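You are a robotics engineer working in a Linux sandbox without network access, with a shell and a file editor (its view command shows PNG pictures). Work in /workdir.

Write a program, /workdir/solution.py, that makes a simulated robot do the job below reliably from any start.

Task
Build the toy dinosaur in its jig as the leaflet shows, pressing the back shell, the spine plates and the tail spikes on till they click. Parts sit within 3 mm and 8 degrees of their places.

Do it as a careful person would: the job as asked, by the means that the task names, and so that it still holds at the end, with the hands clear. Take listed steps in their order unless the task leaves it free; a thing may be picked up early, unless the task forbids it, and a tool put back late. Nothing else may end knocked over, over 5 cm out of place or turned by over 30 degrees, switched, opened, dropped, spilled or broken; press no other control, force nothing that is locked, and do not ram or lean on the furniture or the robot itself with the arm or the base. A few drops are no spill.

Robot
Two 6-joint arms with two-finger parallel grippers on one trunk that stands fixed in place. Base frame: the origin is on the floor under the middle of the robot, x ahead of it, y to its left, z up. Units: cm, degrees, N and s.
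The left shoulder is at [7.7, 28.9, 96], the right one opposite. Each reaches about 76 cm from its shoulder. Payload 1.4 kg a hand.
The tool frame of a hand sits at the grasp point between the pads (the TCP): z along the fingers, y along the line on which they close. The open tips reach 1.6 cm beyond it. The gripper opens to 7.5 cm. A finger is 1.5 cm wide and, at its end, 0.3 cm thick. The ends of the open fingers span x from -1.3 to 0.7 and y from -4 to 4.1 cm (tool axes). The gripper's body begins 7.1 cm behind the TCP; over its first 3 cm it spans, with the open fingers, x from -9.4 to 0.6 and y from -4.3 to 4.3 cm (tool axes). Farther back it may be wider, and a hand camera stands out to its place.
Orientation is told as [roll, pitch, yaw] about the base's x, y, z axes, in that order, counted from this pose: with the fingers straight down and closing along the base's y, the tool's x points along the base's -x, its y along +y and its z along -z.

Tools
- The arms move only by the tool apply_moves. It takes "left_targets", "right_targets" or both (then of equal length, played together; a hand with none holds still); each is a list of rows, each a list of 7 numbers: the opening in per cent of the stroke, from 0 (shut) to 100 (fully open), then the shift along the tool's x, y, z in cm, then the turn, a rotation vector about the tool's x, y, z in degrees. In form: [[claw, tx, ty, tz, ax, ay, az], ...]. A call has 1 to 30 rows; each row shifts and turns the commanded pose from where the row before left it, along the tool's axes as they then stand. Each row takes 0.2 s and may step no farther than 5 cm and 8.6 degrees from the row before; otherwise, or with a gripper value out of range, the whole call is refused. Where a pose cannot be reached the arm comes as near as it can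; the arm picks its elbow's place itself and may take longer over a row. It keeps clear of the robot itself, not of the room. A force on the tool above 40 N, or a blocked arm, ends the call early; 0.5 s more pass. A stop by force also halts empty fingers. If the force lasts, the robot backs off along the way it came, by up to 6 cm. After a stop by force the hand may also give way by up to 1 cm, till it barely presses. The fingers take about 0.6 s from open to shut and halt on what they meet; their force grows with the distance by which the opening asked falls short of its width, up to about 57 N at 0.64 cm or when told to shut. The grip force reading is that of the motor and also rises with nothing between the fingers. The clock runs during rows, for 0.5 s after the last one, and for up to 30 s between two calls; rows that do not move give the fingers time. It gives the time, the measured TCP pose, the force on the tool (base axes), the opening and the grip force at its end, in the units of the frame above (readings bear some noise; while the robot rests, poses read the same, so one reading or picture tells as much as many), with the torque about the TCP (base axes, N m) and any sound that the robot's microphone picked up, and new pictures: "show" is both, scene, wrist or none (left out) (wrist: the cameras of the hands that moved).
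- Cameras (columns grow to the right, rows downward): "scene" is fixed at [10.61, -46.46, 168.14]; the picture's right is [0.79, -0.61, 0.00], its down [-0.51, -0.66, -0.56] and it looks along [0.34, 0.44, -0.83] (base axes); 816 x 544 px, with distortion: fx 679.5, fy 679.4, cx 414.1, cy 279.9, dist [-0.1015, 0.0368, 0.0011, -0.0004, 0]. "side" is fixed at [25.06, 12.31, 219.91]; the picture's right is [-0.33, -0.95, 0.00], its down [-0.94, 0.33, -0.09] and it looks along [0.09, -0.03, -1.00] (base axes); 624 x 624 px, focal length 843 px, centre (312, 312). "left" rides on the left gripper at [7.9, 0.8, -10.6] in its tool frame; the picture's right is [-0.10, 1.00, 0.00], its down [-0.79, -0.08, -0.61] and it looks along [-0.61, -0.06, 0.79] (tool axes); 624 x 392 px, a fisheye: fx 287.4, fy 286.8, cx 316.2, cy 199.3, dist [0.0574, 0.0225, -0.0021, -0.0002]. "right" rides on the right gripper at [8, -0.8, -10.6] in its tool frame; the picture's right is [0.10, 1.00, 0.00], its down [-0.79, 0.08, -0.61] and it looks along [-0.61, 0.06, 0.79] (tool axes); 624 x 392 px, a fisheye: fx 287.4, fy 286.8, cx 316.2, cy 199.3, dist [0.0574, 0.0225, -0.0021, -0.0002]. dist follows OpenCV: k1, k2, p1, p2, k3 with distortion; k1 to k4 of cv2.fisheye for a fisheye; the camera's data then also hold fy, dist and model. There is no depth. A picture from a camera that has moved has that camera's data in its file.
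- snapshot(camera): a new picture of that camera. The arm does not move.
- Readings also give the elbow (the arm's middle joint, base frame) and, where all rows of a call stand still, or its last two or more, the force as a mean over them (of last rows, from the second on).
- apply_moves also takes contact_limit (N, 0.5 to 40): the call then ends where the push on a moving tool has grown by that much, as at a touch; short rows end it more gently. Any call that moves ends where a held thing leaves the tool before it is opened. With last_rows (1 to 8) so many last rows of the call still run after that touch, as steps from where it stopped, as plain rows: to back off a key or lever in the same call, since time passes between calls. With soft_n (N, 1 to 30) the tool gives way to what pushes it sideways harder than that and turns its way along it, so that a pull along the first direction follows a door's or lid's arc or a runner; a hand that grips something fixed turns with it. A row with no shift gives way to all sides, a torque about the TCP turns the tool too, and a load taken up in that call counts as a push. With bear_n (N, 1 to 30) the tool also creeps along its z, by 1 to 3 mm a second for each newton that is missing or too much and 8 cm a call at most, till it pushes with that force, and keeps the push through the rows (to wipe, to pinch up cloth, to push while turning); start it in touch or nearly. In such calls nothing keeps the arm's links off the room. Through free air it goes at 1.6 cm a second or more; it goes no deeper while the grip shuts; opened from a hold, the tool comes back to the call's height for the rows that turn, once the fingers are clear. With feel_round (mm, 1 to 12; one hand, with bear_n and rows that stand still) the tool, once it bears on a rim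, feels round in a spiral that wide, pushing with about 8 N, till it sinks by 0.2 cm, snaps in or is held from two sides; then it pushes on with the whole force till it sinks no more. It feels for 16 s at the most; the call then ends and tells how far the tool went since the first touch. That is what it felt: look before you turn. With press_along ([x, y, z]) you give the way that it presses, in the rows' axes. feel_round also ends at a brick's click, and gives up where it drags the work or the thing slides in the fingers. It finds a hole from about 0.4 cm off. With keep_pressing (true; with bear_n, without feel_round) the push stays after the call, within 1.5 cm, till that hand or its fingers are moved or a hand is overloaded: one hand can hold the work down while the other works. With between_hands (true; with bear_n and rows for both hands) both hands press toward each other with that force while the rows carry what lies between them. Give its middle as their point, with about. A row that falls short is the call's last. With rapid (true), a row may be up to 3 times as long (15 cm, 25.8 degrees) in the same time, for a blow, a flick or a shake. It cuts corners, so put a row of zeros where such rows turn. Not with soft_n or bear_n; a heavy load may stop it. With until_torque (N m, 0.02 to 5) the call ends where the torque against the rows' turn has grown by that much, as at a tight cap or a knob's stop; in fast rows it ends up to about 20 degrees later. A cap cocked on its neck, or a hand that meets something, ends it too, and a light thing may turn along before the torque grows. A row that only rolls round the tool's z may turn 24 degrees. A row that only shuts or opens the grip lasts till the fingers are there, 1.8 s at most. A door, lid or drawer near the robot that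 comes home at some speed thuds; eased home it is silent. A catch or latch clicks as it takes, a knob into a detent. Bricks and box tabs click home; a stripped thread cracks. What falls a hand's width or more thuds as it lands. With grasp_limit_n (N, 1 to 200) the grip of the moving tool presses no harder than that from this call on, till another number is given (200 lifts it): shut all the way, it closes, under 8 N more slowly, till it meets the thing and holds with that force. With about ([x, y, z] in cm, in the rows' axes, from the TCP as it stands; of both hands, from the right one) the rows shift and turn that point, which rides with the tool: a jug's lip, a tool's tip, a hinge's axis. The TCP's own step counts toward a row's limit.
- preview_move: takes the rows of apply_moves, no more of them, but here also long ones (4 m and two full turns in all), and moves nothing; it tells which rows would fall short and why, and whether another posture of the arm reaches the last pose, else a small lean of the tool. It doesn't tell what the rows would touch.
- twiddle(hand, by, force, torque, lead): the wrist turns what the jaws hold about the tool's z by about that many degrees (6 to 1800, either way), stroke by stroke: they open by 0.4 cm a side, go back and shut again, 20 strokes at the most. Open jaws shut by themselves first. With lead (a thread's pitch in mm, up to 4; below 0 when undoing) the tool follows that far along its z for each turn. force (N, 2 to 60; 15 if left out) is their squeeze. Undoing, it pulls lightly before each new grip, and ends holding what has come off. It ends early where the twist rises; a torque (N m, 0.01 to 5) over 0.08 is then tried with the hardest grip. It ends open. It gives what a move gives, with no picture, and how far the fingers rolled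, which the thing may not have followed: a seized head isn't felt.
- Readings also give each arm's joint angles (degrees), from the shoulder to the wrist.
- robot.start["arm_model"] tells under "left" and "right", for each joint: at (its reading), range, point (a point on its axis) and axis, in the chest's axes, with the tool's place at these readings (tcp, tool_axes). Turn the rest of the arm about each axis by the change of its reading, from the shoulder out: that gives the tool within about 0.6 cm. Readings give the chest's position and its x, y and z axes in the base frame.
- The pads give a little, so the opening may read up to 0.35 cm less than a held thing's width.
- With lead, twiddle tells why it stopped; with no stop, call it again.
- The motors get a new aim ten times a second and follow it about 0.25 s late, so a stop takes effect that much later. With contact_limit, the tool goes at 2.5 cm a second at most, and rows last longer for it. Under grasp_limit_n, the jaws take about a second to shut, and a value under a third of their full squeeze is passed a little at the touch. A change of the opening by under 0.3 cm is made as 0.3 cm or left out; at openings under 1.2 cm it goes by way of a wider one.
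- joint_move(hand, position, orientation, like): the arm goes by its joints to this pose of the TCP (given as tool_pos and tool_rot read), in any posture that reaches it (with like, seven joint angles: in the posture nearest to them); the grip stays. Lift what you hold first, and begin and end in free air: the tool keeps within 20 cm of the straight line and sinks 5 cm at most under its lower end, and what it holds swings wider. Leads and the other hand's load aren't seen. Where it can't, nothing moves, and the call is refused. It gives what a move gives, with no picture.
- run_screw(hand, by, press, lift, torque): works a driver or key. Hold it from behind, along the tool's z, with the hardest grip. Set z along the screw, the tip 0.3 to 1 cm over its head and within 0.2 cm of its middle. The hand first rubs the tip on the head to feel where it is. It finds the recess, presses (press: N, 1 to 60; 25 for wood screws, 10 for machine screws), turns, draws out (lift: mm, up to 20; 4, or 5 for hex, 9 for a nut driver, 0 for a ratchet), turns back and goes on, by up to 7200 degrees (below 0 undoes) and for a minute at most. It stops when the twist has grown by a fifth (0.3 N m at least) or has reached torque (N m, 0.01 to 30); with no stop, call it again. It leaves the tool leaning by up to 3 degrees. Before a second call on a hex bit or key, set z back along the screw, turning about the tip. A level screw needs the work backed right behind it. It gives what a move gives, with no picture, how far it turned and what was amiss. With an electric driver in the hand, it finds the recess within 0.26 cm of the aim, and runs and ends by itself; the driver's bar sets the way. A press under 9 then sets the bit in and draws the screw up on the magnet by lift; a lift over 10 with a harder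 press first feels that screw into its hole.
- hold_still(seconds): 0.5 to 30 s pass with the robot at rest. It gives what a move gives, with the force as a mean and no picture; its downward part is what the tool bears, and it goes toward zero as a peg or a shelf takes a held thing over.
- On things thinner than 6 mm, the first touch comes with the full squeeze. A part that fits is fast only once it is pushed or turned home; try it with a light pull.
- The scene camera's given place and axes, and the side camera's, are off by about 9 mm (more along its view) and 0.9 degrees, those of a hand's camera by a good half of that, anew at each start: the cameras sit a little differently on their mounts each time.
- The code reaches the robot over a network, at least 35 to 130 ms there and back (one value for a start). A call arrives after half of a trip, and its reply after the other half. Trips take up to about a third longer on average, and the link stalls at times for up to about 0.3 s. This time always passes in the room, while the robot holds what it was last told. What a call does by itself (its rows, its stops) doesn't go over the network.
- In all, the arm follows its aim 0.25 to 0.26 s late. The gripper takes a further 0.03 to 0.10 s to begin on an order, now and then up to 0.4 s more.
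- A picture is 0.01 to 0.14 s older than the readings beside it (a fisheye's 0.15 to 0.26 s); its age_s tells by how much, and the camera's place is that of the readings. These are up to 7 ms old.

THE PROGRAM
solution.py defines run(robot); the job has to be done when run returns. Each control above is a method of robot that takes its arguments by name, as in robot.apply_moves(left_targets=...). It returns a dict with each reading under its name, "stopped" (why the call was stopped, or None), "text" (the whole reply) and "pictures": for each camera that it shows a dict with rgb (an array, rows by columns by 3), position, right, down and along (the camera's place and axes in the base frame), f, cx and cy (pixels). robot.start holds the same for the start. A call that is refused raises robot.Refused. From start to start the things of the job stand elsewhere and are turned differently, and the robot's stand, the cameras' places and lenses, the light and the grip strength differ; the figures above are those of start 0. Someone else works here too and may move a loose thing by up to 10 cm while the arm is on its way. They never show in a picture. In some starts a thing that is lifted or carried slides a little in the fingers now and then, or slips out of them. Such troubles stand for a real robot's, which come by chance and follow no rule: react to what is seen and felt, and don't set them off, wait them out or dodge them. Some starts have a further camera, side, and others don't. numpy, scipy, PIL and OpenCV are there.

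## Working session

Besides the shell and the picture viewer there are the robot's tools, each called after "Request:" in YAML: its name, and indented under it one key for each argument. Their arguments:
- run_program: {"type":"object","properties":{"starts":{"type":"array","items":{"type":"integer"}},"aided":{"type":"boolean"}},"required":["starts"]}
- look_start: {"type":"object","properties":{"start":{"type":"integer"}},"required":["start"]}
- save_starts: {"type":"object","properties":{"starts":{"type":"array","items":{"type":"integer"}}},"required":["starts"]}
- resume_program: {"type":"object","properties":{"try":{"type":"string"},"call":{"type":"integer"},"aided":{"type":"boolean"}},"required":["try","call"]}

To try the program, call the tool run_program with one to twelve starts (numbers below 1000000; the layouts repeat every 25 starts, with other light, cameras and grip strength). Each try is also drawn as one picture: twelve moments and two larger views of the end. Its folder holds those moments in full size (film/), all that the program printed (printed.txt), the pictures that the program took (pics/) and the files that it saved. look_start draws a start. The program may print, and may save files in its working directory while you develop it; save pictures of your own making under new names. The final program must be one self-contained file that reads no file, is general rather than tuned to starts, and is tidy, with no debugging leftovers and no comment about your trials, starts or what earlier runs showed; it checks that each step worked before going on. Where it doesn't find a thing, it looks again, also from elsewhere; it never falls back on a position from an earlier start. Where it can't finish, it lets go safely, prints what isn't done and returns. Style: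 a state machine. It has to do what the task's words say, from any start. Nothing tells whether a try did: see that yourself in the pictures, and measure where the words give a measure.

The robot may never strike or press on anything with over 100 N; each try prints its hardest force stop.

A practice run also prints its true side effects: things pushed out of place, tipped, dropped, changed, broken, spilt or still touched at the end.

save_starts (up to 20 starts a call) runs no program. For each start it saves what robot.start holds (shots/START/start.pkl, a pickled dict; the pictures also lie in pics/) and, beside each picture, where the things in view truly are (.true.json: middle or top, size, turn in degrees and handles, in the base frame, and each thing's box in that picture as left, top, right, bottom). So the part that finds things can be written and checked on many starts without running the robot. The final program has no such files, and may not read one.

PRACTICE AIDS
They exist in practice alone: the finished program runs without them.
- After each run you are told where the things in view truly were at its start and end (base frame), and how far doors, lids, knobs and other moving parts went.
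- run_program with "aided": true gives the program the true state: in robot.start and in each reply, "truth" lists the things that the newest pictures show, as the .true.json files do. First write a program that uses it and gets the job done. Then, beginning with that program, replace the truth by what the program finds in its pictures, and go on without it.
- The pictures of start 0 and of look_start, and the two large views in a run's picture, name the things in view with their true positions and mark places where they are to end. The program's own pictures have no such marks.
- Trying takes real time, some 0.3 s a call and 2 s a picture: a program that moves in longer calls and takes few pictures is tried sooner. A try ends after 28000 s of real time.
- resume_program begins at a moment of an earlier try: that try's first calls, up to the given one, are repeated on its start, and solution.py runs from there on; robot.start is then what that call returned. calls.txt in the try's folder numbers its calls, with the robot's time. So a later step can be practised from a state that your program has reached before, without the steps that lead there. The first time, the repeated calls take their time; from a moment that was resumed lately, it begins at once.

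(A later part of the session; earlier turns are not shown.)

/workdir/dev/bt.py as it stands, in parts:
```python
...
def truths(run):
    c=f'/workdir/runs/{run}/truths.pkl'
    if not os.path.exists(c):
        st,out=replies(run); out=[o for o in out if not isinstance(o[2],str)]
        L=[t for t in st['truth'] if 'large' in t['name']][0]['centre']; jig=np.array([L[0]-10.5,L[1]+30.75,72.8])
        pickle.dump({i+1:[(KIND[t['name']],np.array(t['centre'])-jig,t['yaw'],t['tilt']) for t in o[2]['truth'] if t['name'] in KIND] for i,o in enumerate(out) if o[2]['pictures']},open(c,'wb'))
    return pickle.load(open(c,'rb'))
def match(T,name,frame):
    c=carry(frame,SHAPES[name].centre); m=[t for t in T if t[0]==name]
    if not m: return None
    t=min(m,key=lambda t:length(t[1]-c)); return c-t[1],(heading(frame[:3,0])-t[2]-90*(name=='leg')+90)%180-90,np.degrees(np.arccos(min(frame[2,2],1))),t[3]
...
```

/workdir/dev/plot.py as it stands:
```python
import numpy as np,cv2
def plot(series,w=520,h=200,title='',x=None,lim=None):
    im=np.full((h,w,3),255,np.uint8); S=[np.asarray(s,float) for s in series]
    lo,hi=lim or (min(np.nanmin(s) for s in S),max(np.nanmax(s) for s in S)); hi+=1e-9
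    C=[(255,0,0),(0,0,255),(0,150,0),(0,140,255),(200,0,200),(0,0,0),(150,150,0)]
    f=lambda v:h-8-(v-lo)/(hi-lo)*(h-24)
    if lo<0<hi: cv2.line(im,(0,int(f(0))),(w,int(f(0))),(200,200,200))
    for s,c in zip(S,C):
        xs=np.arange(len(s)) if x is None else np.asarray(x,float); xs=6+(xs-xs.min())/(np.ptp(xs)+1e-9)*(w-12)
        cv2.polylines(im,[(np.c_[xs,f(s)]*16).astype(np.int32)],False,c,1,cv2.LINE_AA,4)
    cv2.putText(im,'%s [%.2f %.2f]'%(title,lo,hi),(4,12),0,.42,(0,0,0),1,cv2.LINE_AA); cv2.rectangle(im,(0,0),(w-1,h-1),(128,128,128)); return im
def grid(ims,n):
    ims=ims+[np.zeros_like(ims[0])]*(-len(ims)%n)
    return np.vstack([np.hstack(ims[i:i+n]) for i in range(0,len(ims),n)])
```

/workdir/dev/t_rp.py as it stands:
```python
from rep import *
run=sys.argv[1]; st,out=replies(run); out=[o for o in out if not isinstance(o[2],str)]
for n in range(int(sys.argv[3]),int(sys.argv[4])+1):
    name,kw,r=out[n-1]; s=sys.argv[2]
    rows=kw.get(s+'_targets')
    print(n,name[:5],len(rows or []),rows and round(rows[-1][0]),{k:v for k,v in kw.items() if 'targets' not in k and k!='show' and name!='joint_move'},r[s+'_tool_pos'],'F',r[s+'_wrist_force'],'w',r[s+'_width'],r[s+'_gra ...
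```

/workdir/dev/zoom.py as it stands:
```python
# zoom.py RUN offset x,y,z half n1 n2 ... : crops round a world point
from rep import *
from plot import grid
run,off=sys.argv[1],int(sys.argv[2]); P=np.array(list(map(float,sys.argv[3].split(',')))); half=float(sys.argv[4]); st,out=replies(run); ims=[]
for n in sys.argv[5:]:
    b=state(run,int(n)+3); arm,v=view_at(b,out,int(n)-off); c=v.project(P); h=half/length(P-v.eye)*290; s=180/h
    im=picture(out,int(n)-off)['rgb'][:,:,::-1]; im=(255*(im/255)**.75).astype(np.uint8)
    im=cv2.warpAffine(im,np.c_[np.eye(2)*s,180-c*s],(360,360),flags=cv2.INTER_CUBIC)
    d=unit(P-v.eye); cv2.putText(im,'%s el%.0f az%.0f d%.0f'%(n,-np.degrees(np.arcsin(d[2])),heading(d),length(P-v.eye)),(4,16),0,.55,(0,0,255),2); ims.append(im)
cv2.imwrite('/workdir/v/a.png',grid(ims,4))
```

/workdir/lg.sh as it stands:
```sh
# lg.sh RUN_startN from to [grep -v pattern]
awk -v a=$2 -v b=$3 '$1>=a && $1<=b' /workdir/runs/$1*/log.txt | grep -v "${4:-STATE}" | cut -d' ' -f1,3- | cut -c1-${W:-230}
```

```bash
cd /workdir && cat src/c_fitting.py | sed -n 1,284p
```

```text
# ---------------------------------------------------------------- pictures and fitting

LENS_CIRCLE = 345
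EDGE_SWELL = np.array([0.3, 0.5])
MODEL_ERROR = 0.02


class View:
    """One picture of a hand camera, with the camera's pose in the world."""

    def __init__(self, picture, frame, balance=(0.0, 0.0)):
        rgb = picture["rgb"].astype(np.float32)
        balanced = (rgb + 10) * np.exp(-np.insert(balance, 1, 0.0)).astype(np.float32) - 10
        self.image = balanced + np.maximum(rgb - balanced, 0) * np.clip((rgb - 225) / 30, 0, 1)
        self.focal = np.array([picture["f"], picture.get("fy", picture["f"])])
        self.middle = np.array([picture["cx"], picture["cy"]])
        self.bend = np.r_[picture["dist"][3::-1], 1.0]
        self.size = np.array(self.image.shape[1::-1])
        self.pose = frame
        self.pivot = np.array([0.0, 0.0, 13.0])
        self.prior = None
        self.riders, self.screens = [], []
        self.trust = 1.0

    @property
    def eye(self):
        return self.pose[:3, 3]

    @property
    def blockers(self):
        """The parts of the robot that may hide things: those that ride with the camera, and others."""
        return [Body(rider.shape, self.pose @ rider.pose) for rider in self.riders] + self.screens

    def project(self, points):
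        local = (points - self.eye) @ self.pose[:3, :3]
        across = np.maximum(np.hypot(local[..., 0], local[..., 1]), 1e-9)
        angle = np.minimum(np.arctan2(across, local[..., 2]), 1.5)
        scale = angle * np.polyval(self.bend, angle ** 2) / across
        return local[..., :2] * scale[..., None] * self.focal + self.middle

    def rays(self, pixels):
        flat = (np.asarray(pixels, float) - self.middle) / self.focal
        radius = np.maximum(np.linalg.norm(flat, axis=-1, keepdims=True), 1e-9)
        angle = radius
        for _ in range(8):
            angle = radius / np.polyval(self.bend, angle ** 2)
        return np.concatenate([flat / radius * np.sin(angle), np.cos(angle)], -1) @ self.pose[:3, :3].T

    def on_level(self, pixels, height):
        rays = self.rays(pixels)
        return self.eye + rays * ((height - self.eye[2]) / np.minimum(rays[..., 2:], -1e-3))

    def contains(self, pixels, margin=4):
        inside = ((pixels > margin) & (pixels < self.size - 1 - margin)).all(-1)
        return inside & (np.linalg.norm(pixels - self.size / 2, axis=-1) < LENS_CIRCLE - margin)

    def faces(self, body, within=55):
        return length(body.centre - self.eye) < within and self.contains(self.project(body.centre), -15)

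    def sample(self, pixels):
        pixels = pixels.astype(np.float32)
        return cv2.remap(self.image, pixels[..., 0], pixels[..., 1], cv2.INTER_LINEAR,
                         borderMode=cv2.BORDER_REPLICATE)

    def covered_by(self, bodies):
        """The pixels that the bodies' silhouettes cover."""
        canvas = np.zeros(self.image.shape[:2], np.uint8)
        for body in bodies:
            fill_silhouette(canvas, body.shape, self.project(carry(body.pose, body.shape.corners)))
        return canvas

    def open_pixels(self):
        """The pixels that neither the hand nor the lens's rim hides."""
        pixels = np.mgrid[:self.size[0], :self.size[1]].T
        hand = self.covered_by(self.blockers[:len(self.riders)])
        return self.contains(pixels, 1) & (cv2.dilate(hand, np.ones((7, 7))) == 0)

    def paints(self):
        """The likeliest paint of each pixel, or -1."""
        smooth = cv2.GaussianBlur(self.image, (0, 0), 0.6)
        cells = chroma_cells(chroma(smooth))
        return np.where(glare(smooth) > 0.5, GLARE, LIKELIEST_PAINT[cells[..., 0], cells[..., 1]])


def fill_silhouette(canvas, shape, pixels):
    for piece in np.split((np.clip(pixels, -3000, 3000) * 8).astype(np.int32), shape.breaks):
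        cv2.fillConvexPoly(canvas, cv2.convexHull(piece), 1, shift=3)
    return canvas


def first_hit(bodies, eye, rays):
    """Distance, paint and index of the body that each ray meets first."""
    depth, paint, which = np.full(len(rays), np.inf), np.full(len(rays), -1), np.full(len(rays), -1)
    for index, body in enumerate(bodies):
        to_centre = body.centre - eye
        ahead, spare = rays @ to_centre, to_centre @ to_centre - body.shape.radius ** 2
        near = np.nonzero((spare < 0) | (ahead > 0) & (ahead ** 2 > spare))[0]
        if len(near):
            met, colour = body.shape.first_hit(carry(inverse(body.pose), eye), rays[near] @ body.pose[:3, :3])
            first = met < depth[near]
            near = near[first]
            depth[near], paint[near], which[near] = met[first], colour[first], index
    return depth, paint, which


def share_in_sight(body, eye, others):
    """How much of a body the others leave to be seen from a point."""
    skin = body.shape.skin[::len(body.shape.skin) // 30 + 1]
    rays = unit(0.9 * carry(body.pose, skin) + 0.1 * body.centre - eye)
    return np.mean(first_hit([body, *others], eye, rays)[2] == 0)


class Outline:
    """The points of a body's contour that a view should show, and the edges found near them."""

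    def __init__(self, view, body, scene, most=400):
        self.view, self.body, shape = view, body, body.shape
        eye = carry(inverse(body.pose), view.eye)
        start, end = shape.vertices[shape.edges[:, 0]], shape.vertices[shape.edges[:, 1]]
        facing = ((eye - start)[:, None] * shape.sides).sum(2) > 0
        edge = np.nonzero(np.where(shape.is_rim, facing[:, 0], facing[:, 0] != facing[:, 1]))[0]
        start, end = start[edge], end[edge]
        spans = np.cumsum(np.linalg.norm(unit(start - eye) - unit(end - eye), axis=1)) * view.focal[0]
        self.spacing = max(1.5, spans[-1] / (3 * most))
        marks = np.arange(self.spacing / 2, spans[-1], self.spacing)
        slot = np.searchsorted(spans, marks)
        share = 1 - (spans[slot] - marks) / np.diff(spans, prepend=0)[slot]
        edge, along = edge[slot], (end - start)[slot]
        points = start[slot] + along * share[:, None]
        rim = shape.is_rim[edge]
        outward = unit(np.cross(along, points - eye))
        hint = np.where(rim[:, None], shape.sides[edge, 1], shape.sides[edge].sum(1))
        outward *= np.sign((outward * hint).sum(1))[:, None]
        outward = outward @ body.pose[:3, :3].T

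        world = carry(body.pose, points)
        keep = np.nonzero(view.contains(view.project(world)))[0]
        keep = keep[self._visible(world[keep], outward[keep], rim[keep], shape.edge_paints[edge[keep]], scene)]
        if len(keep) > most:
            self.spacing *= len(keep) / most
            keep = keep[np.linspace(0, len(keep) - 1, most).astype(int)]
        self.points, self.edge, self.share, self.rim = points[keep], edge[keep], share[keep], rim[keep]
        self.paint = shape.edge_paints[self.edge]
        self.pixels = view.project(world[keep])
        tangent = unit(view.project(world[keep] + 0.01 * unit(along[keep]) @ body.pose[:3, :3].T) - self.pixels)
        normals = tangent[:, ::-1] * [1, -1]
        push = view.project(world[keep] + 0.01 * outward[keep]) - self.pixels
        self.normals = normals * np.sign((normals * push).sum(1))[:, None]
        self.swell = np.zeros(2)  # pixels by which the silhouette and the rims seem to lie outward
        self.support = np.zeros(len(keep))

    def __len__(self):
        return len(self.points)

    def _visible(self, world, outward, rim, paint, scene):
        eye = self.view.eye
        distance = np.linalg.norm(world - eye, axis=1)
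        pixel = distance / self.view.focal[0]
        step = outward * (np.where(rim, 0.8, 1.6) * pixel)[:, None]
        bodies = [self.body] + [b for b in scene if b is not self.body] + self.view.blockers
        hits = first_hit(bodies, eye, unit(np.vstack([world - step, world + step]) - eye))
        (near, far), (own_paint, other_paint), (owner, other) = (h.reshape(2, -1) for h in hits)
        slack = 0.12 + 6 * pixel
        clear = (owner == 0) & (own_paint == paint) & (far > distance - slack)
        return clear & np.where(rim, (near > distance - slack) & (other == 0) & (other_paint == paint),
                                (other_paint != paint) & (near > distance - 3 * slack))

    def search(self, reach):
        """Finds the likeliest edges within reach (pixels) along each normal."""
        step = 0.5 if reach <= 8 else 1.0
        gap = int(round(2 / step))
        offsets = np.arange(-reach - 3, reach + 3.01, step)
        line = self.pixels[:, None] + offsets[:, None] * self.normals[:, None]
        side = (self.normals[:, ::-1] * [1, -1])[:, None]
        profile = sum(self.view.sample(line + k * side) for k in (-1, 0, 1)) / 3
        slope = ndimage.gaussian_filter1d(profile, 0.8 / step, axis=1, order=1) / step
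        inner, outer = np.roll(profile, gap, 1), np.roll(profile, -gap, 1)
        grey = slope.mean(2)
        strength = np.sqrt(0.5 * grey ** 2 + 2 * ((slope - grey[..., None]) ** 2).sum(2))
        contrast = strength / ((inner + outer).mean(2) / 2 + 25)
        within, beyond = paint_match(inner, self.paint[:, None], 0.6), paint_match(outer, self.paint[:, None])
        score = contrast ** 2 / (contrast ** 2 + 0.03 ** 2) * np.where(
            self.rim[:, None], within * (grey < 0), within * (1 - 0.8 * beyond))
        before, after = np.roll(strength, 1, 1), np.roll(strength, -1, 1)
        score *= (strength > before) & (strength >= after) & (np.abs(offsets) <= reach)
        score *= self.view.contains(line, 1)
        best = np.argsort(-score, axis=1)[:, :3]
        refined = offsets + step * np.clip((after - before) / np.maximum(
            4 * strength - 2 * (before + after), 1e-6), -0.5, 0.5)
        self.found = np.take_along_axis(refined, best, 1)
        self.scores = np.take_along_axis(score, best, 1)

    def equations(self, spread):
        """World points, their pixel gradients, the misses and the weights at this spread."""
        view, world = self.view, carry(self.body.pose, self.points)
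        pixels = view.project(world + 1e-3 * np.vstack([np.zeros(3), np.eye(3)])[:, None])
        across = ((pixels - self.pixels) * self.normals).sum(2)
        gradient = (across[1:] - across[0]).T * 1e3
        misses = self.found - (across[0] + self.swell[self.rim * 1])[:, None]
        spread = np.hypot(spread, MODEL_ERROR * np.linalg.norm(gradient, axis=1))
        odds = self.scores * np.exp(-0.5 * (misses / spread[:, None]) ** 2)
        self.support = odds.max(1)
        total = odds.sum(1) + 1e-12
        weight = view.trust * total / (total + 0.15) * min(self.spacing, 8) / 8 / (0.45 * spread) ** 2
        return world, gradient, (odds * misses).sum(1) / total, weight


def adjust(outlines, free, spread):
    """One Gauss-Newton step on the free views and bodies. Returns their joint weight matrix."""
    size = 6 * len(free)
    normal, rhs = np.eye(size + 2 * len(outlines)) * 1e-6, np.zeros(size + 2 * len(outlines))
    slots = {id(item): 6 * k for k, item in enumerate(free)}
    for k, outline in enumerate(outlines):
        world, gradient, miss, weight = outline.equations(spread)
        swells = [size + 2 * k, size + 2 * k + 1]
        columns, blocks = list(swells), [np.c_[~outline.rim, outline.rim]]
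        for item, sign in ((outline.body.root, 1), (outline.view, -1)):
            if id(item) in slots:
                lever = np.radians(np.cross(world - carry(item.pose, item.pivot), gradient))
                columns += range(slots[id(item)], slots[id(item)] + 6)
                blocks += [sign * gradient, sign * lever]
        jacobian = np.hstack(blocks)
        normal[np.ix_(columns, columns)] += jacobian.T @ (jacobian * weight[:, None])
        rhs[columns] += jacobian.T @ (miss * weight)
        normal[swells, swells] += EDGE_SWELL ** -2
        rhs[swells] -= outline.swell * EDGE_SWELL ** -2
    for k, item in enumerate(free):
        expected, weights = item.prior
        normal[6 * k:6 * k + 6, 6 * k:6 * k + 6] += weights
        rhs[6 * k:6 * k + 6] += weights @ twist_between(item.pose, expected, item.pivot)
    step = np.linalg.solve(normal, rhs)
    for k, item in enumerate(free):
        item.pose = twisted(item.pose, step[6 * k:6 * k + 6], carry(item.pose, item.pivot))
    for outline, change in zip(outlines, step[size:].reshape(-1, 2)):
        outline.swell += change
    return normal


def fit(pairs, free, scene, reaches=(10, 4), most=400):
    """Moves the free views and bodies till each (view, body) pair's contour lies on the edges."""
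    for reach in reaches:
        outlines = [o for o in (Outline(view, body, scene, most) for view, body in pairs) if len(o)]
        for outline in outlines:
            outline.search(reach)
        for spread in np.geomspace(0.6 * reach, max(0.8, 0.12 * reach), 6):
            normal = adjust(outlines, free, spread)
    covariance = np.linalg.inv(normal)
    for k, item in enumerate(free):
        item.covariance = covariance[6 * k:6 * k + 6, 6 * k:6 * k + 6]
    return outlines


def support(outlines, body=None):
    """The share of the expected contour that the pictures bear out."""
    chosen = [o for o in outlines if body is None or o.body is body]
    weights = np.array([o.spacing * o.view.trust for o in chosen])
    return weights @ [o.support.sum() for o in chosen] / max(weights @ [len(o) for o in chosen], 20)


def least_support(outlines):
    """The support of the edges that fix the level direction in which a fit is borne out least."""
    normals = np.vstack([np.zeros((0, 2)), *(unit(o.equations(0.8)[1][:, :2]) * np.sqrt(o.spacing) for o in outlines)])
    borne = normals.T * np.concatenate([[], *(o.support for o in outlines)]) @ normals
    return np.linalg.eigvals(np.linalg.solve(normals.T @ normals + 10 * np.eye(2), borne)).real.min()


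def pan_onto(view, bodies, scene, reach):
    """Turns the view by the shift of the whole picture that puts most contour on edges."""
    outlines = [o for o in (Outline(view, body, scene, 150) for body in bodies) if len(o)]
    if not outlines:
        return
    for outline in outlines:
        outline.search(reach)
    normals, found, pixels = (np.vstack([getattr(o, key) for o in outlines]) for key in ("normals", "found", "pixels"))
    scores = np.vstack([o.scores * o.spacing for o in outlines])
    shifts = np.array(list(itertools.product(np.arange(-reach, reach + 1, 2.0), repeat=2)))
    votes = (scores * np.exp(-0.5 * ((found - (shifts @ normals.T)[..., None]) / 4) ** 2)).max(2).sum(1)
    middle = pixels.mean(0)
    turn = np.degrees(np.cross(view.rays(middle + shifts[votes.argmax()]), view.rays(middle)))
    view.pose = twisted(view.pose, np.r_[0, 0, 0, turn], view.eye)
```

```bash
cd /workdir/dev && cat bt.py; sed -n 1,60p rep.py
```

```text
# bt.py RUN_startN from to : belief vs truth at each 'seat' (or all looks with 'all'); errors = belief - truth in mm, world axes
from rep import *
import re
KIND={'back shell':'back','belly shell':'belly','dinosaur leg':'leg','dinosaur head':'head','dinosaur tail':'tail','small spine plate':'small plate','medium spine plate':'medium plate','large spine plate':'large plate','tail spike':'spike'}
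def beliefs(run):
    f=open(f'/workdir/runs/{run}/beliefs.pkl','rb'); o={}
    while True:
        try: b=pickle.load(f); o[b[0]]=b[1:]
        except EOFError: return o
def truths(run):
    c=f'/workdir/runs/{run}/truths.pkl'
    if not os.path.exists(c):
        st,out=replies(run); out=[o for o in out if not isinstance(o[2],str)]
        L=[t for t in st['truth'] if 'large' in t['name']][0]['centre']; jig=np.array([L[0]-10.5,L[1]+30.75,72.8])
        pickle.dump({i+1:[(KIND[t['name']],np.array(t['centre'])-jig,t['yaw'],t['tilt']) for t in o[2]['truth'] if t['name'] in KIND] for i,o in enumerate(out) if o[2]['pictures']},open(c,'wb'))
    return pickle.load(open(c,'rb'))
def match(T,name,frame):
    c=carry(frame,SHAPES[name].centre); m=[t for t in T if t[0]==name]
    if not m: return None
    t=min(m,key=lambda t:length(t[1]-c)); return c-t[1],(heading(frame[:3,0])-t[2]-90*(name=='leg')+90)%180-90,np.degrees(np.arccos(min(frame[2,2],1))),t[3]
def fmt(m): return 'none' if m is None else '(%4.1f %4.1f %4.1f y%2.0f t%.0f/%d)'%(*(10*m[0]),*m[1:])
if __name__=='__main__':
    run=sys.argv[1]; a,b=int(sys.argv[2]),int(sys.argv[3]); B,T=beliefs(run),truths(run); host=None
    for l in open(f'/workdir/runs/{run}/log.txt'):
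        w=l.split()
        if not w[0].isdigit(): continue
        n=int(w[0])
        if w[2] in('PLAN','REPLAN'):
            to=l.split(' to ')[1]; host=(re.search(r'on the (\w+)',to) or [0,'tail' if 'spike' in to else 'belly'])[1]
            if a<=n<=b: print(n,' '.join(w[2:8]),'->',to[:25],l[l.find('[['):].strip()[:60])
        if not a<=n<=b or n not in B: continue
        if w[2]=='seat' or len(sys.argv)>4 and w[2].startswith('look#'):
            side,tool,parts=B[n]; held=[p for p in parts if p[2]]; h=[p for p in parts if p[0]==host]
            print(n,side[0],*(['held',fmt(match(T[n],*held[0][:2]))] if held else []),host,fmt(match(T[n],*h[0][:2])) if h else '',' '.join(w[2:])[:45] if w[2]=='seat' else '')
from lib import *
def replies(run):
    f=open(glob.glob(f'/workdir/runs/{run}/replies.pkl')[0],'rb'); st=pickle.load(f); out=[]
    while True:
        try: out.append(pickle.load(f))
        except EOFError: return st,out
def picture(out,n):
    p=dict(list(out[n-1][2]['pictures'].values())[0]); p['rgb']=cv2.imdecode(p['rgb'],1); return p
def joint_history(run,side):
    st,out=replies(run); ch=Chain(st,side); cmd=None; H=[]
    for i,(name,kw,r) in enumerate(out):
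        if isinstance(r,str): continue
        q=ch.solve(read_pose(r,side),np.array(r[side+'_joint angles'])[MOTORS])[0]
        if name=='joint_move' and kw['hand']==side:
            ro,pi,ya=kw['orientation']; cmd=pose(kw['position'],rotation(Z*ya)@rotation(Y*pi)@rotation(X*ro))@DOWN; n=1
        elif side+'_targets' in kw and cmd is not None:
            n=0
            for row in kw[side+'_targets']: cmd=cmd@pose(row[1:4],rotation(row[4:])); n+=any(abs(v)>0 for v in row[1:])
        else: continue
        H.append((i+1,n,ch.solve(cmd,q)[0],q,r))
    return ch,H
import io
def state(run,n):
    class L(pickle.Unpickler):
        def persistent_load(s,p): return None if p[0]=='robot' else globals()[p[1]] if p[0]=='class' else SHAPES[p[1]] if p[0]=='shape' else p[1]
    f=open(f'/workdir/runs/{run}/states.pkl','rb'); best=None
    while True:
        try: s=pickle.load(f)
        except EOFError: break
        if s[0]<=n: best=s
    b=L(io.BytesIO(best[3])).load()
    for p in b.scene.parts+[x for x in [b.move and b.move.part] if x]:
        if 'pose' in p.__dict__: p.own_pose=p.__dict__.pop('pose')
    return b
def view_at(b,out,n):
    r=out[n-1][2]; side=list(r['pictures'])[0]; arm=[a for a in b.arms if a.side==side][0]; arm.read(r)
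    v=View(picture(out,n),arm.pose@arm.mount,arm.balance); v.pivot=inverse(arm.mount)[:3,3]; v.riders=gripper(inverse(arm.mount),arm.width); v.prior=(v.pose,np.linalg.inv(arm.calibration.doubt()))
    return arm,v
if __name__=='__main__':
    from plot import grid
    st,out=replies(sys.argv[1]); ims=[picture(out,int(n))['rgb'][:,:,::-1] for n in sys.argv[2:]]
    cv2.imwrite('/workdir/v/a.png',grid(ims,min(len(ims),2 if len(ims)<5 else 3)))
```

```bash
cd /workdir/dev && cat > t_tilt.py <<'E'
# t_tilt.py RUN : true tilt of head and tail over time, with the plan in force
from bt import *
for d in sorted(glob.glob('/workdir/runs/%s_start*'%sys.argv[1])):
    run=d.split('/')[-1]; T=truths(run); plans=[]
    for l in open(d+'/log.txt'):
        m=re.match(r'(\d+) \S+ (?:PLAN (.*?) (left|right) cost)',l)
        if m: plans.append((int(m.group(1)),''.join(w[0] for w in m.group(2).split() if w not in('plate','on','the'))))
    for kind,y in(('head',10.7),('tail',-12.9)):
        last=None; s=''
        for n in sorted(T):
            for t in T[n]:
                if t[0]==kind and abs(t[1][1]-y)<1.5 and abs(t[1][0])<1 and t[1][2]<5.9:
                    if last is None or abs(t[3]-last)>=4:
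                        last=t[3]; s+=' %d%s:%d'%(n,([p for k,p in plans if k<n] or [''])[-1],t[3])
        print(run[-2:],kind,s[:260])
E
python3 t_tilt.py 041
```

```text
60 head  497h:0
60 tail  604t:0
61 head  480h:3
61 tail  537t:1
62 head  449h:2 1300sh:69 1312sh:90 1453sh:110 1477sh:115 1532sh:127 1535sh:123 1567sh:162
62 tail  514t:0
63 head  543h:0 550h:23 1204sh:27 1243sh:37 1257sh:1
63 tail  609t:11 1075mb:0
64 head  472h:0
64 tail  533t:1
65 head  445h:1
65 tail  525t:0
66 head  458h:1
66 tail  560t:0 1676ts:14 1678ts:0
67 head  538h:0
67 tail  594t:1 1534sh:12 1574sh:20 1576sh:12 1617sh:24 1619sh:13 1621sh:0 1633sh:10 1636sh:0 1687sh:12 1691sh:0 1704sh:4 1724sh:18 1727sh:7 1729sh:0 1741sh:5 1745sh:0 1798sh:15
68 head  448h:0
68 tail  508t:1
69 head  490h:2
69 tail  599t:0
70 head  540h:3
70 tail  600t:1
71 head  582h:1
71 tail  693t:1
```

```bash
cd /workdir && W=200 bash lg.sh 041_start63 500 625 | cut -c1-230 | grep -v "lower\|width"; grep -h INSPECT runs/041_start6[1-4]/log.txt | cut -c1-420
```

```text
508   enter 7,4,11 7,3,11 > [0.7 0.5 15.1|0.7 0.4 0.0] -46 b146 f-4,-7,2(12) f2,-0,1(17) f8,-7,4(25) f14,5,7(31) f19,-9,11(36) f19,-0,14(41) f43,-11,16(51) f32,15,9(48) b147 [-0.4 -1.6 14.7|-1.5 2.2 -
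510  look#510 0.84 [-0.2 0.5 0.2|-0.1 -0.1 0.1] | belly 0.85 [1.0 -0.5 0.0|0.1 0.3 1.8]
510   seat [-0.6 -1.5 16.4|-2.1 2.4 -2.3] axes [-0. -1.  0.]
513  look#513 0.85 [0.1 0.2 -0.4|0.0 0.0 -0.0] | belly 0.84 [0.0 -0.1 0.0|-0.0 -0.1 0.0]
513   lifted? 0.84 0.84 [0.1 -0.2 1.0|-0.8 -0.3 0.0]
515  look#515 0.85 [0.0 -0.6 -0.0|-0.1 0.1 -0.1] | belly 0.84 [-0.1 0.2 -0.0|-0.0 0.2 0.0]
515   held 0.72 [-0.2 0.0 0.4|-0.1 0.6 0.4] w 1.82
525  look#525 0.85 [-0.4 0.3 0.8|-0.0 0.0 0.1] | belly 0.85 [0.0 -0.1 -0.0|-0.0 -0.3 -0.1]
541   enter 6,-0,23 -0,-5,2 > [1.9 1.7 0.8|0.5 -0.2 0.0] -52 b8 b8 [1.9 1.7 0.8|0.5 -0.2 0.0] 6.9
543  look#543 0.84 [-0.1 -0.4 0.0|-0.1 0.0 -0.0] | belly 0.83 [0.2 0.3 0.0|0.2 0.1 -0.5]
543   seat [0.9 1.0 0.8|0.3 -0.2 0.5] axes [ 0. -1. -0.]
550  look#550 0.76 [-0.1 0.1 -0.3|-0.0 0.1 0.0] | head 0.43 [-1.5 0.0 0.4|0.0 -3.4 -2.3] | belly 0.80 [-0.4 -0.0 -0.0|-0.1 0.1 0.5]
550 PLAN tail right cost 0.0 from [ -9.3 -15.8   1.3] to tail [-0. -0.  0.]  [[0.0, 1.0, 0.0], [0.0, 0.0, -1.0], [2.9, 0.0, 2.08]]
553  look#553 0.73 [-0.3 -0.9 0.4|-0.2 -0.0 0.1] | tail 0.72 [-0.1 -0.1 0.4|-0.4 0.2 0.1]
562  look#562 0.70 [-0.4 -0.5 0.1|-0.1 0.0 -0.1] | tail 0.73 [0.0 -0.3 -0.0|-0.0 -0.1 -0.0]
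565   at grasp [0.1 0.2 0.4|0.4 -0.5 -0.0]
567  look#567 0.69 [-0.0 -0.0 -0.1|-0.1 -0.0 0.1] | tail 0.71 [0.2 0.1 -0.0|-0.0 0.1 0.0]
567   grasp [0.1 -0.3 0.1|-0.7 0.5 0.2] glimpse [0.1 -0.0 -0.1|-0.0 0.1 0.0]
573  look#573 0.82 [1.4 0.3 0.7|0.2 -0.1 0.0] | belly 0.79 [0.1 0.1 0.0|0.6 -0.1 -0.0]
573   held 0.75 [-0.1 0.0 0.1|0.3 -0.1 -0.1] w 1.98
582  look#582 0.85 [0.2 -0.1 0.4|0.1 0.1 0.1] | belly 0.83 [-0.0 0.1 -0.0|-0.0 0.3 -0.0]
600   enter 8,-2,8 -2,-1,-2 > [-0.0 -0.2 5.4|-0.3 -0.2 -0.0] -52 b52 b52 [-0.3 -1.4 4.6|-0.6 -0.2 0.0] 6.1
602  look#602 0.86 [0.1 0.2 0.4|0.0 0.0 0.1] | belly 0.84 [0.1 -0.3 0.0|-0.1 0.0 -0.1]
602   seat [-0.0 -0.4 5.0|-0.4 -0.3 0.2] axes [-0.  1. -0.]
609  look#609 0.78 [0.5 -0.5 -0.5|-0.0 -0.0 -0.1] | tail 0.75 [-1.5 -1.9 0.6|-1.3 -11.5 -0.8] | belly 0.74 [0.1 -0.3 0.0|0.0 -0.2 -0.1]
613  look#613 0.77 [-1.6 -0.5 0.4|0.2 -0.0 -0.1] | head 0.53 [-0.5 -0.7 -0.0|0.9 -19.2 1.1] | leg 0.84 [-0.4 -0.3 -0.0|-2.5 0.2 1.7] | tail 0.48 [-2.6 1.5 -0.0|1.4 8.6 -2.0] | leg 0.77 [0.1 -0.0 0.0|-
617  look#617 0.72 [0.3 0.0 -0.4|-0.1 0.0 -0.1] | head 0.62 [0.4 1.5 -0.0|-0.2 1.0 -0.4] | leg 0.81 [0.1 1.1 0.0|1.9 1.0 -4.0] | tail 0.73 [3.2 -0.5 0.1|-1.7 -8.0 2.2] | leg 0.61 [0.4 0.6 -0.0|2.1 -0.
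617 INSPECT leg [0.61 0.56] [0.5 2.0 0.2|0.0 -1.9 1.0] leg [0.84 0.81] [-0.3 1.6 -0.3|0.7 0.9 -4.0] leg [0.61] [0.4 1.7 0.2|1.4 -0.2 -2.2] leg [0.81] [0.3 1.6 -0.2|-0.7 1.2 -3.2] head [0.53 0.62] [-0.
617 PLAN back shell left cost 5.8 from [10.  25.8  2.2] to None [-10.5   8.    0.6]  [[0.0, 1.0, 0.0], [0.0, 0.0, -1.0], [-0.1, 0.0, 1.88]]
622  look#622 0.83 [-0.9 -0.8 -0.4|-0.1 0.2 -0.1] | back 0.80 [-0.1 0.9 -0.6|0.4 -0.5 -0.2]
550 639s INSPECT leg [0.7  0.63] [0.2 -0.1 0.1|0.5 0.2 1.3] leg [0.73] [0.3 -0.1 -0.0|1.3 0.5 -1.7] leg [0.7  0.68] [0.8 -0.3 0.1|0.7 -0.6 -0.2] leg [0.8] [-0.3 -0.8 -0.1|-1.0 0.2 1.3] head [0.77 0.79] [1.2 1.5 0.1|-0.3 0.7 -1.7] tail [0.8  0.88] [1.2 -0.5 -0.1|0.3 0.5 0.4]
1720 2021s INSPECT leg [0.66] [1.9 1.6 0.2|-0.8 0.1 -1.0] leg [0.82 0.  ] [1.2 1.1 0.6|-0.6 -1.1 -1.6] leg [0.7] [1.1 1.0 -0.6|1.5 -0.5 0.7] leg [] [0.8 -2.3 -0.2|-0.3 -0.2 -0.1] head [0.79] [2.7 1.1 1.4|1.5 -0.5 -0.4] tail [0.79] [-1.7 1.6 -1.7|0.6 -0.2 -1.8]
526 579s INSPECT leg [0.63 0.71] [0.9 0.8 0.2|0.5 -0.4 0.3] leg [0.75] [1.5 1.1 -0.0|-1.4 -0.4 0.4] leg [0.67 0.7 ] [0.9 0.1 0.1|-0.3 -0.9 1.4] leg [0.71 0.85] [0.5 0.7 -0.1|2.2 -0.1 -1.2] head [0.81 0.78] [0.9 2.7 0.2|-0.1 2.9 -1.3] tail [0.87] [0.6 0.1 -0.1|0.2 0.1 -0.1]
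617 783s INSPECT leg [0.61 0.56] [0.5 2.0 0.2|0.0 -1.9 1.0] leg [0.84 0.81] [-0.3 1.6 -0.3|0.7 0.9 -4.0] leg [0.61] [0.4 1.7 0.2|1.4 -0.2 -2.2] leg [0.81] [0.3 1.6 -0.2|-0.7 1.2 -3.2] head [0.53 0.62] [-0.8 1.5 -0.1|0.9 -21.3 -1.8] tail [0.73] [-0.6 -0.4 0.2|-1.4 -10.3 -0.5]
2485 3098s INSPECT leg [0.6] [0.1 0.4 0.3|2.0 -0.5 1.4] leg [0.77 0.8 ] [-0.7 0.4 0.9|1.5 -0.1 0.8] leg [0.7] [0.5 0.2 -1.0|2.4 -1.0 1.7] leg [] [0.5 -0.2 -0.4|2.4 -0.8 1.8] head [0.83] [-0.3 1.0 2.1|1.7 -0.4 0.5] tail [0.73] [0.7 1.1 -2.6|0.9 -0.3 0.4]
545 601s INSPECT leg [0.67 0.84] [1.1 3.1 0.1|-0.1 -2.8 -1.2] leg [0.85 0.74] [0.2 2.2 -0.0|1.4 0.3 -1.7] leg [0.64 0.63] [0.3 2.0 0.1|0.2 0.1 -1.4] leg [0.75 0.71] [0.4 2.2 -0.1|1.0 -0.1 -1.0] head [0.83] [1.2 1.1 0.1|0.2 1.1 -0.3] tail [0.79 0.84] [-0.0 -0.1 0.0|0.4 0.9 -0.6]
1551 1790s INSPECT leg [0.65 0.8 ] [0.7 0.7 0.2|2.4 -1.1 1.1] leg [0.67 0.87] [-0.2 -0.6 0.3|1.3 -0.3 -1.9] leg [0.78] [0.9 0.1 -0.4|1.4 0.1 0.6] leg [0.81 0.87] [-0.5 -0.5 -0.3|1.0 0.4 -2.7] head [0.85] [1.0 0.6 1.1|0.4 -0.1 -0.3] tail [0.75] [-0.9 1.2 -1.4|0.5 0.2 -0.4]
```

```bash
cd /workdir && W=200 bash lg.sh 041_start67 1378 1540 | cut -c1-210 | grep -v "lower\|width"
```

```text
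1378  look#1378 0.75 [0.3 0.0 -1.6|0.1 0.1 0.0] | belly 0.61 [0.1 1.0 0.0|0.1 -0.7 -0.2]
1378 PLAN small plate on the head right cost 14.9 from [ 10.5 -40.8   1.8] to medium plate on the tail [ 0.  0. -0.]  [[1.0, 0.0, 0.0], [0.0, -0.38, -0.92], [0.0, 0.09, 2.39]]
1381  look#1381 0.87 [0.1 1.8 0.2|0.2 -0.0 0.0] | small plate 0.90 [-0.1 -0.1 0.0|-0.3 -0.6 0.8]
1388  look#1388 0.82 [-0.1 0.6 0.3|0.0 0.0 0.0] | small plate 0.69 [-0.1 -0.0 -0.1|-0.0 2.6 0.2]
1389   at grasp [-3.3 -0.0 0.1|-0.2 -2.1 -0.2]
1391  look#1391 0.83 [-0.2 0.1 -0.4|-0.0 0.0 -0.0] | small plate 0.72 [0.3 -0.4 0.1|-0.8 1.0 0.5]
1391   grasp [-1.5 -0.2 0.9|0.2 3.4 -0.8] glimpse [0.0 0.0 0.1|0.1 2.5 -0.5]
1397  look#1397 0.75 [0.8 -0.1 0.4|0.1 -0.0 0.1] | tail 0.81 [0.1 -0.1 -0.0|0.3 -0.2 -0.2] | belly 0.65 [-0.9 0.1 0.3|0.2 0.9 -0.1]
1397   held 0.72 [-0.3 0.1 -0.5|-1.6 -7.5 0.3] w 1.79
1399  look#1399 0.69 [0.1 -0.6 0.5|-0.1 -0.1 -0.1]
1400  look#1400 0.77 [-0.1 -0.1 0.2|-0.0 0.0 0.0]
1401   EXAMINE 2 0.79 [-1.5 0.2 -0.0|-0.5 -6.2 0.3] [0.78 0.77 0.75 0.77 0.76 0.76 0.77 0.58 0.77]
1401 MISHAP the small plate has slid in the fingers
1406 REPLAN cost 11.7 to medium plate on the tail [0. 0. 0.]
1408  look#1408 0.74 [-0.1 -0.5 -0.2|0.0 0.1 -0.0] | tail 0.80 [0.1 0.0 0.0|-0.0 0.0 -0.1] | belly 0.63 [0.2 0.3 -0.0|0.1 0.2 0.2]
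1408   held 0.70 [0.1 -0.0 -0.4|-0.4 0.2 -0.3] w 1.79
1417  look#1417 0.72 [-0.1 -0.1 -0.9|-0.0 0.1 0.0] | tail 0.80 [-0.1 -0.2 0.0|0.0 0.1 0.1] | belly 0.59 [-0.5 -0.5 0.1|-0.0 0.0 -0.1]
1428   enter -8,-9,2 > [0.6 -0.3 7.4|0.3 -0.3 -0.3] -79 b63 f1,-2,-1(12) f5,-4,2(16) f3,-6,-1(23) f7,-9,0(36) b67 [-5.1 -5.8 6.7|-1.1 1.1 0.6] 2.3
1430  look#1430 0.74 [0.2 -0.2 0.2|0.0 0.0 0.1] | tail 0.83 [-0.2 -1.1 -0.0|-0.1 0.1 0.3] | belly 0.63 [0.1 -0.8 -0.0|-0.1 -0.1 -0.4]
1430   seat [-3.4 -4.5 13.6|-1.1 0.9 0.3] axes [ 1. -0.  0.]
1432  look#1432 0.74 [-0.2 -0.8 0.6|-0.0 0.1 -0.1] | tail 0.81 [0.0 0.2 0.0|-0.0 0.0 -0.2] | belly 0.62 [0.3 0.7 -0.1|0.2 0.1 0.1]
1432   lifted? 0.81 0.03 [4.4 5.4 28.6|-7.2 0.1 5.9]
1434  look#1434 0.75 [-0.3 -0.4 -1.2|-0.1 0.1 -0.0] | tail 0.80 [0.0 -0.1 0.0|0.0 -0.6 0.1] | belly 0.65 [-0.2 -0.6 0.1|-0.2 -0.0 -0.1]
1434   held 0.71 [-0.0 -0.0 -0.1|-0.4 0.3 -0.4] w 1.79
1443  look#1443 0.73 [0.6 -0.3 -0.1|0.1 -0.0 0.0] | tail 0.82 [-0.1 -0.0 0.0|-0.0 0.7 0.1] | belly 0.62 [-0.2 -0.3 0.0|0.0 -0.2 -0.1]
1454   enter 12,7,22 3,3,-3 > [-1.0 1.0 -0.3|0.3 -0.4 0.1] -16 b-3 b-3 [-1.0 1.0 -0.3|0.3 -0.4 0.1] 3.0
1456  look#1456 0.73 [0.7 -0.3 0.8|0.0 -0.1 0.0] | tail 0.83 [-0.5 0.2 -0.0|0.1 -0.4 0.1] | belly 0.62 [-0.3 -0.3 0.0|0.1 0.0 -0.2]
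1456   seat [0.2 0.3 0.4|0.3 -0.5 -0.1] axes [ 1. -0.  0.]
1463  look#1463 0.80 [0.1 -0.1 -0.2|0.1 0.0 0.1] | small plate 0.91 [0.5 0.6 -0.2|0.2 -0.7 -0.1] | tail 0.80 [0.3 0.2 0.0|-0.3 0.5 -0.3]
1463 PLAN small plate on the head left cost 3.3 from [-0.2 -8.4  7.4] to small plate on the head [-0.  0.  0.]  [[0.0, 1.0, 0.0], [0.5, 0.0, -0.87], [-0.58, 0.0, 2.19]]
1467  look#1467 0.76 [-0.5 0.0 0.2|0.1 0.1 0.1] | small plate 0.94 [-0.2 -0.5 0.3|-0.3 0.5 -0.6] | tail 0.74 [-0.2 -1.0 -0.0|0.7 -0.5 -0.2]
1478  look#1478 0.78 [-0.2 0.1 0.2|0.1 -0.1 -0.0] | small plate 0.00 [0.0 0.0 0.0|0.0 0.0 0.0] | tail 0.63 [0.7 0.4 -0.0|-1.1 5.7 0.0]
1478 MISHAP the small plate is not where it should be
1488  look#1488 0.77 [1.2 -0.7 0.4|-0.0 -0.1 -0.0]
1488 found [] missing ['small plate']
1491  look#1491 0.77 [0.8 -0.2 -1.1|-0.0 -0.1 -0.0]
1491 found [('small plate', array([ 8.2, -0.3,  0.3]), np.float64(0.54))] missing []
1491 PLAN small plate on the head right cost 31.1 from [ 10.5 -25.8   1.8] to medium plate on the tail [0. 0. 0.]  [[1.0, 0.0, 0.0], [0.0, -0.5, -0.87], [0.0, 0.28, 2.37]]
1494  look#1494 0.88 [0.4 1.1 1.1|0.2 -0.1 -0.1] | small plate 0.90 [-0.2 -0.2 0.0|-0.1 0.4 0.5]
1501  look#1501 0.84 [-0.1 0.3 0.4|-0.0 -0.0 0.0] | small plate 0.83 [-0.2 0.0 0.0|0.5 -1.4 -0.1]
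1504   at grasp [-0.5 0.2 -0.3|-0.1 1.7 0.1]
1506  look#1506 0.82 [-0.0 0.1 -0.2|0.1 -0.0 -0.1] | small plate 0.70 [0.0 0.3 -0.1|-0.7 2.7 0.1]
1506   grasp [-1.0 -0.3 -0.6|0.5 1.1 -0.6] glimpse [0.1 0.1 0.3|-0.1 -0.0 0.0]
1512  look#1512 0.72 [1.3 -0.6 -0.3|0.1 -0.0 0.0] | tail 0.70 [-0.6 0.5 -0.0|0.7 -5.3 0.5] | belly 0.64 [0.2 0.2 -0.1|-0.1 -0.1 0.1]
1512   held 0.60 [-0.3 -0.0 -0.2|-0.9 -4.6 -0.5] w 1.79
1514  look#1514 0.68 [0.2 -0.5 0.4|-0.0 -0.1 -0.1]
1515  look#1515 0.79 [-0.1 0.0 0.2|0.0 0.0 0.0]
1516   EXAMINE 2 0.67 [-1.6 0.1 0.6|-0.0 -6.6 0.1] [0.67 0.68 0.67 0.66 0.68 0.67 0.66 0.49 0.66]
1516 MISHAP the small plate has slid in the fingers
1521 REPLAN cost 14.5 to medium plate on the tail [0. 0. 0.]
1523  look#1523 0.72 [0.3 0.7 0.7|0.1 -0.1 0.1] | tail 0.68 [0.0 0.0 0.0|-0.0 -0.1 -0.0] | belly 0.65 [0.2 0.3 0.0|0.1 0.0 0.1]
1523   held 0.70 [-0.0 -0.1 -0.3|-0.7 -0.9 0.1] w 1.79
1534  look#1534 0.70 [2.9 -2.1 2.8|-0.1 -0.5 -0.3] | tail 0.72 [1.6 -0.0 0.2|-2.1 11.0 0.4] | belly 0.57 [0.1 -0.3 0.1|0.4 -0.2 -0.5]
1534   enter 109,18,178 > [10.5 1.8 25.0|0.6 -3.4 -1.0] -55 HIGH
1538  look#1538 0.71 [-1.3 1.3 -2.5|0.2 0.3 0.2] | tail 0.66 [-3.6 -0.6 0.1|-0.4 2.7 -3.7] | belly 0.60 [0.6 -0.4 -0.1|-0.4 0.1 -1.3]
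1538   lifted? 0.66 0.41 [-3.7 -3.6 0.8|5.9 -26.8 2.7]
1540  look#1540 0.72 [0.3 0.3 0.2|0.0 -0.1 0.1] | tail 0.68 [0.1 -0.0 -0.0|-0.1 -0.2 -0.1] | belly 0.63 [0.0 -0.0 -0.0|0.0 0.0 -0.0]
1540   held 0.45 [-0.0 0.2 0.7|0.4 -3.6 0.2] w 1.79
```

```bash
cd /workdir && W=200 bash lg.sh 041_start67 1463 1478 | cut -c1-210; cd dev; python3 zoom.py 041_start67 0 0,-8.4,7.4 3.5 1463 1467 1478 1512 1523 1534 1540 1574; python3 t_rp.py 041_start67 left 1467 1478 | cut -c1-200
```

```text
1463  look#1463 0.80 [0.1 -0.1 -0.2|0.1 0.0 0.1] | small plate 0.91 [0.5 0.6 -0.2|0.2 -0.7 -0.1] | tail 0.80 [0.3 0.2 0.0|-0.3 0.5 -0.3]
1463 PLAN small plate on the head left cost 3.3 from [-0.2 -8.4  7.4] to small plate on the head [-0.  0.  0.]  [[0.0, 1.0, 0.0], [0.5, 0.0, -0.87], [-0.58, 0.0, 2.19]]
1467  look#1467 0.76 [-0.5 0.0 0.2|0.1 0.1 0.1] | small plate 0.94 [-0.2 -0.5 0.3|-0.3 0.5 -0.6] | tail 0.74 [-0.2 -1.0 -0.0|0.7 -0.5 -0.2]
1478  look#1478 0.78 [-0.2 0.1 0.2|0.1 -0.1 -0.0] | small plate 0.00 [0.0 0.0 0.0|0.0 0.0 0.0] | tail 0.63 [0.7 0.4 -0.0|-1.1 5.7 0.0]
1478 MISHAP the small plate is not where it should be
1467 apply 1 20 {} [51.25, 1.79, 86.3] F [1.7, -0.5, 0.3] w 1.52 0.0  
1468 apply 1 20 {} [51.13, 1.76, 84.86] F [1.8, -1.1, 2.3] w 1.52 0.1  
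1469 apply 1 20 {} [51.02, 1.65, 83.48] F [0.7, -0.4, 2.4] w 1.52 0.1  
1470 apply 1 20 {} [50.96, 1.78, 83.07] F [1.1, -0.1, 0.4] w 1.52 0.0  
1471 apply 1 20 {} [51.11, 1.73, 83.41] F [3.9, -2.2, -1.7] w 1.52 0.1  
1472 apply 1 20 {} [51.4, 1.71, 83.1] F [7.2, -2.9, 1.3] w 1.52 0.0  
1473 apply 1 20 {} [51.31, 1.83, 82.62] F [1.2, -1.5, -0.5] w 1.52 0.1  
1474 apply 1 20 {} [51.26, 1.86, 82.34] F [-0.8, 0.1, 0.8] w 1.52 0.1  
1475 apply 1 20 {} [51.41, 1.77, 82.36] F [7.1, -3.5, 1.4] w 1.52 0.1  
1476 apply 1 20 {} [51.39, 1.83, 82.24] F [-2.3, 0.6, 0.5] w 1.52 0.0  
1477 apply 1 20 {} [51.3, 1.85, 82.06] F [-6.7, 3.5, 0.5] w 1.52 0.0  
1478 apply 1 20 {} [51.31, 1.85, 82.07] F [-2.2, 1.0, 0.1] w 1.52 0.1  
```

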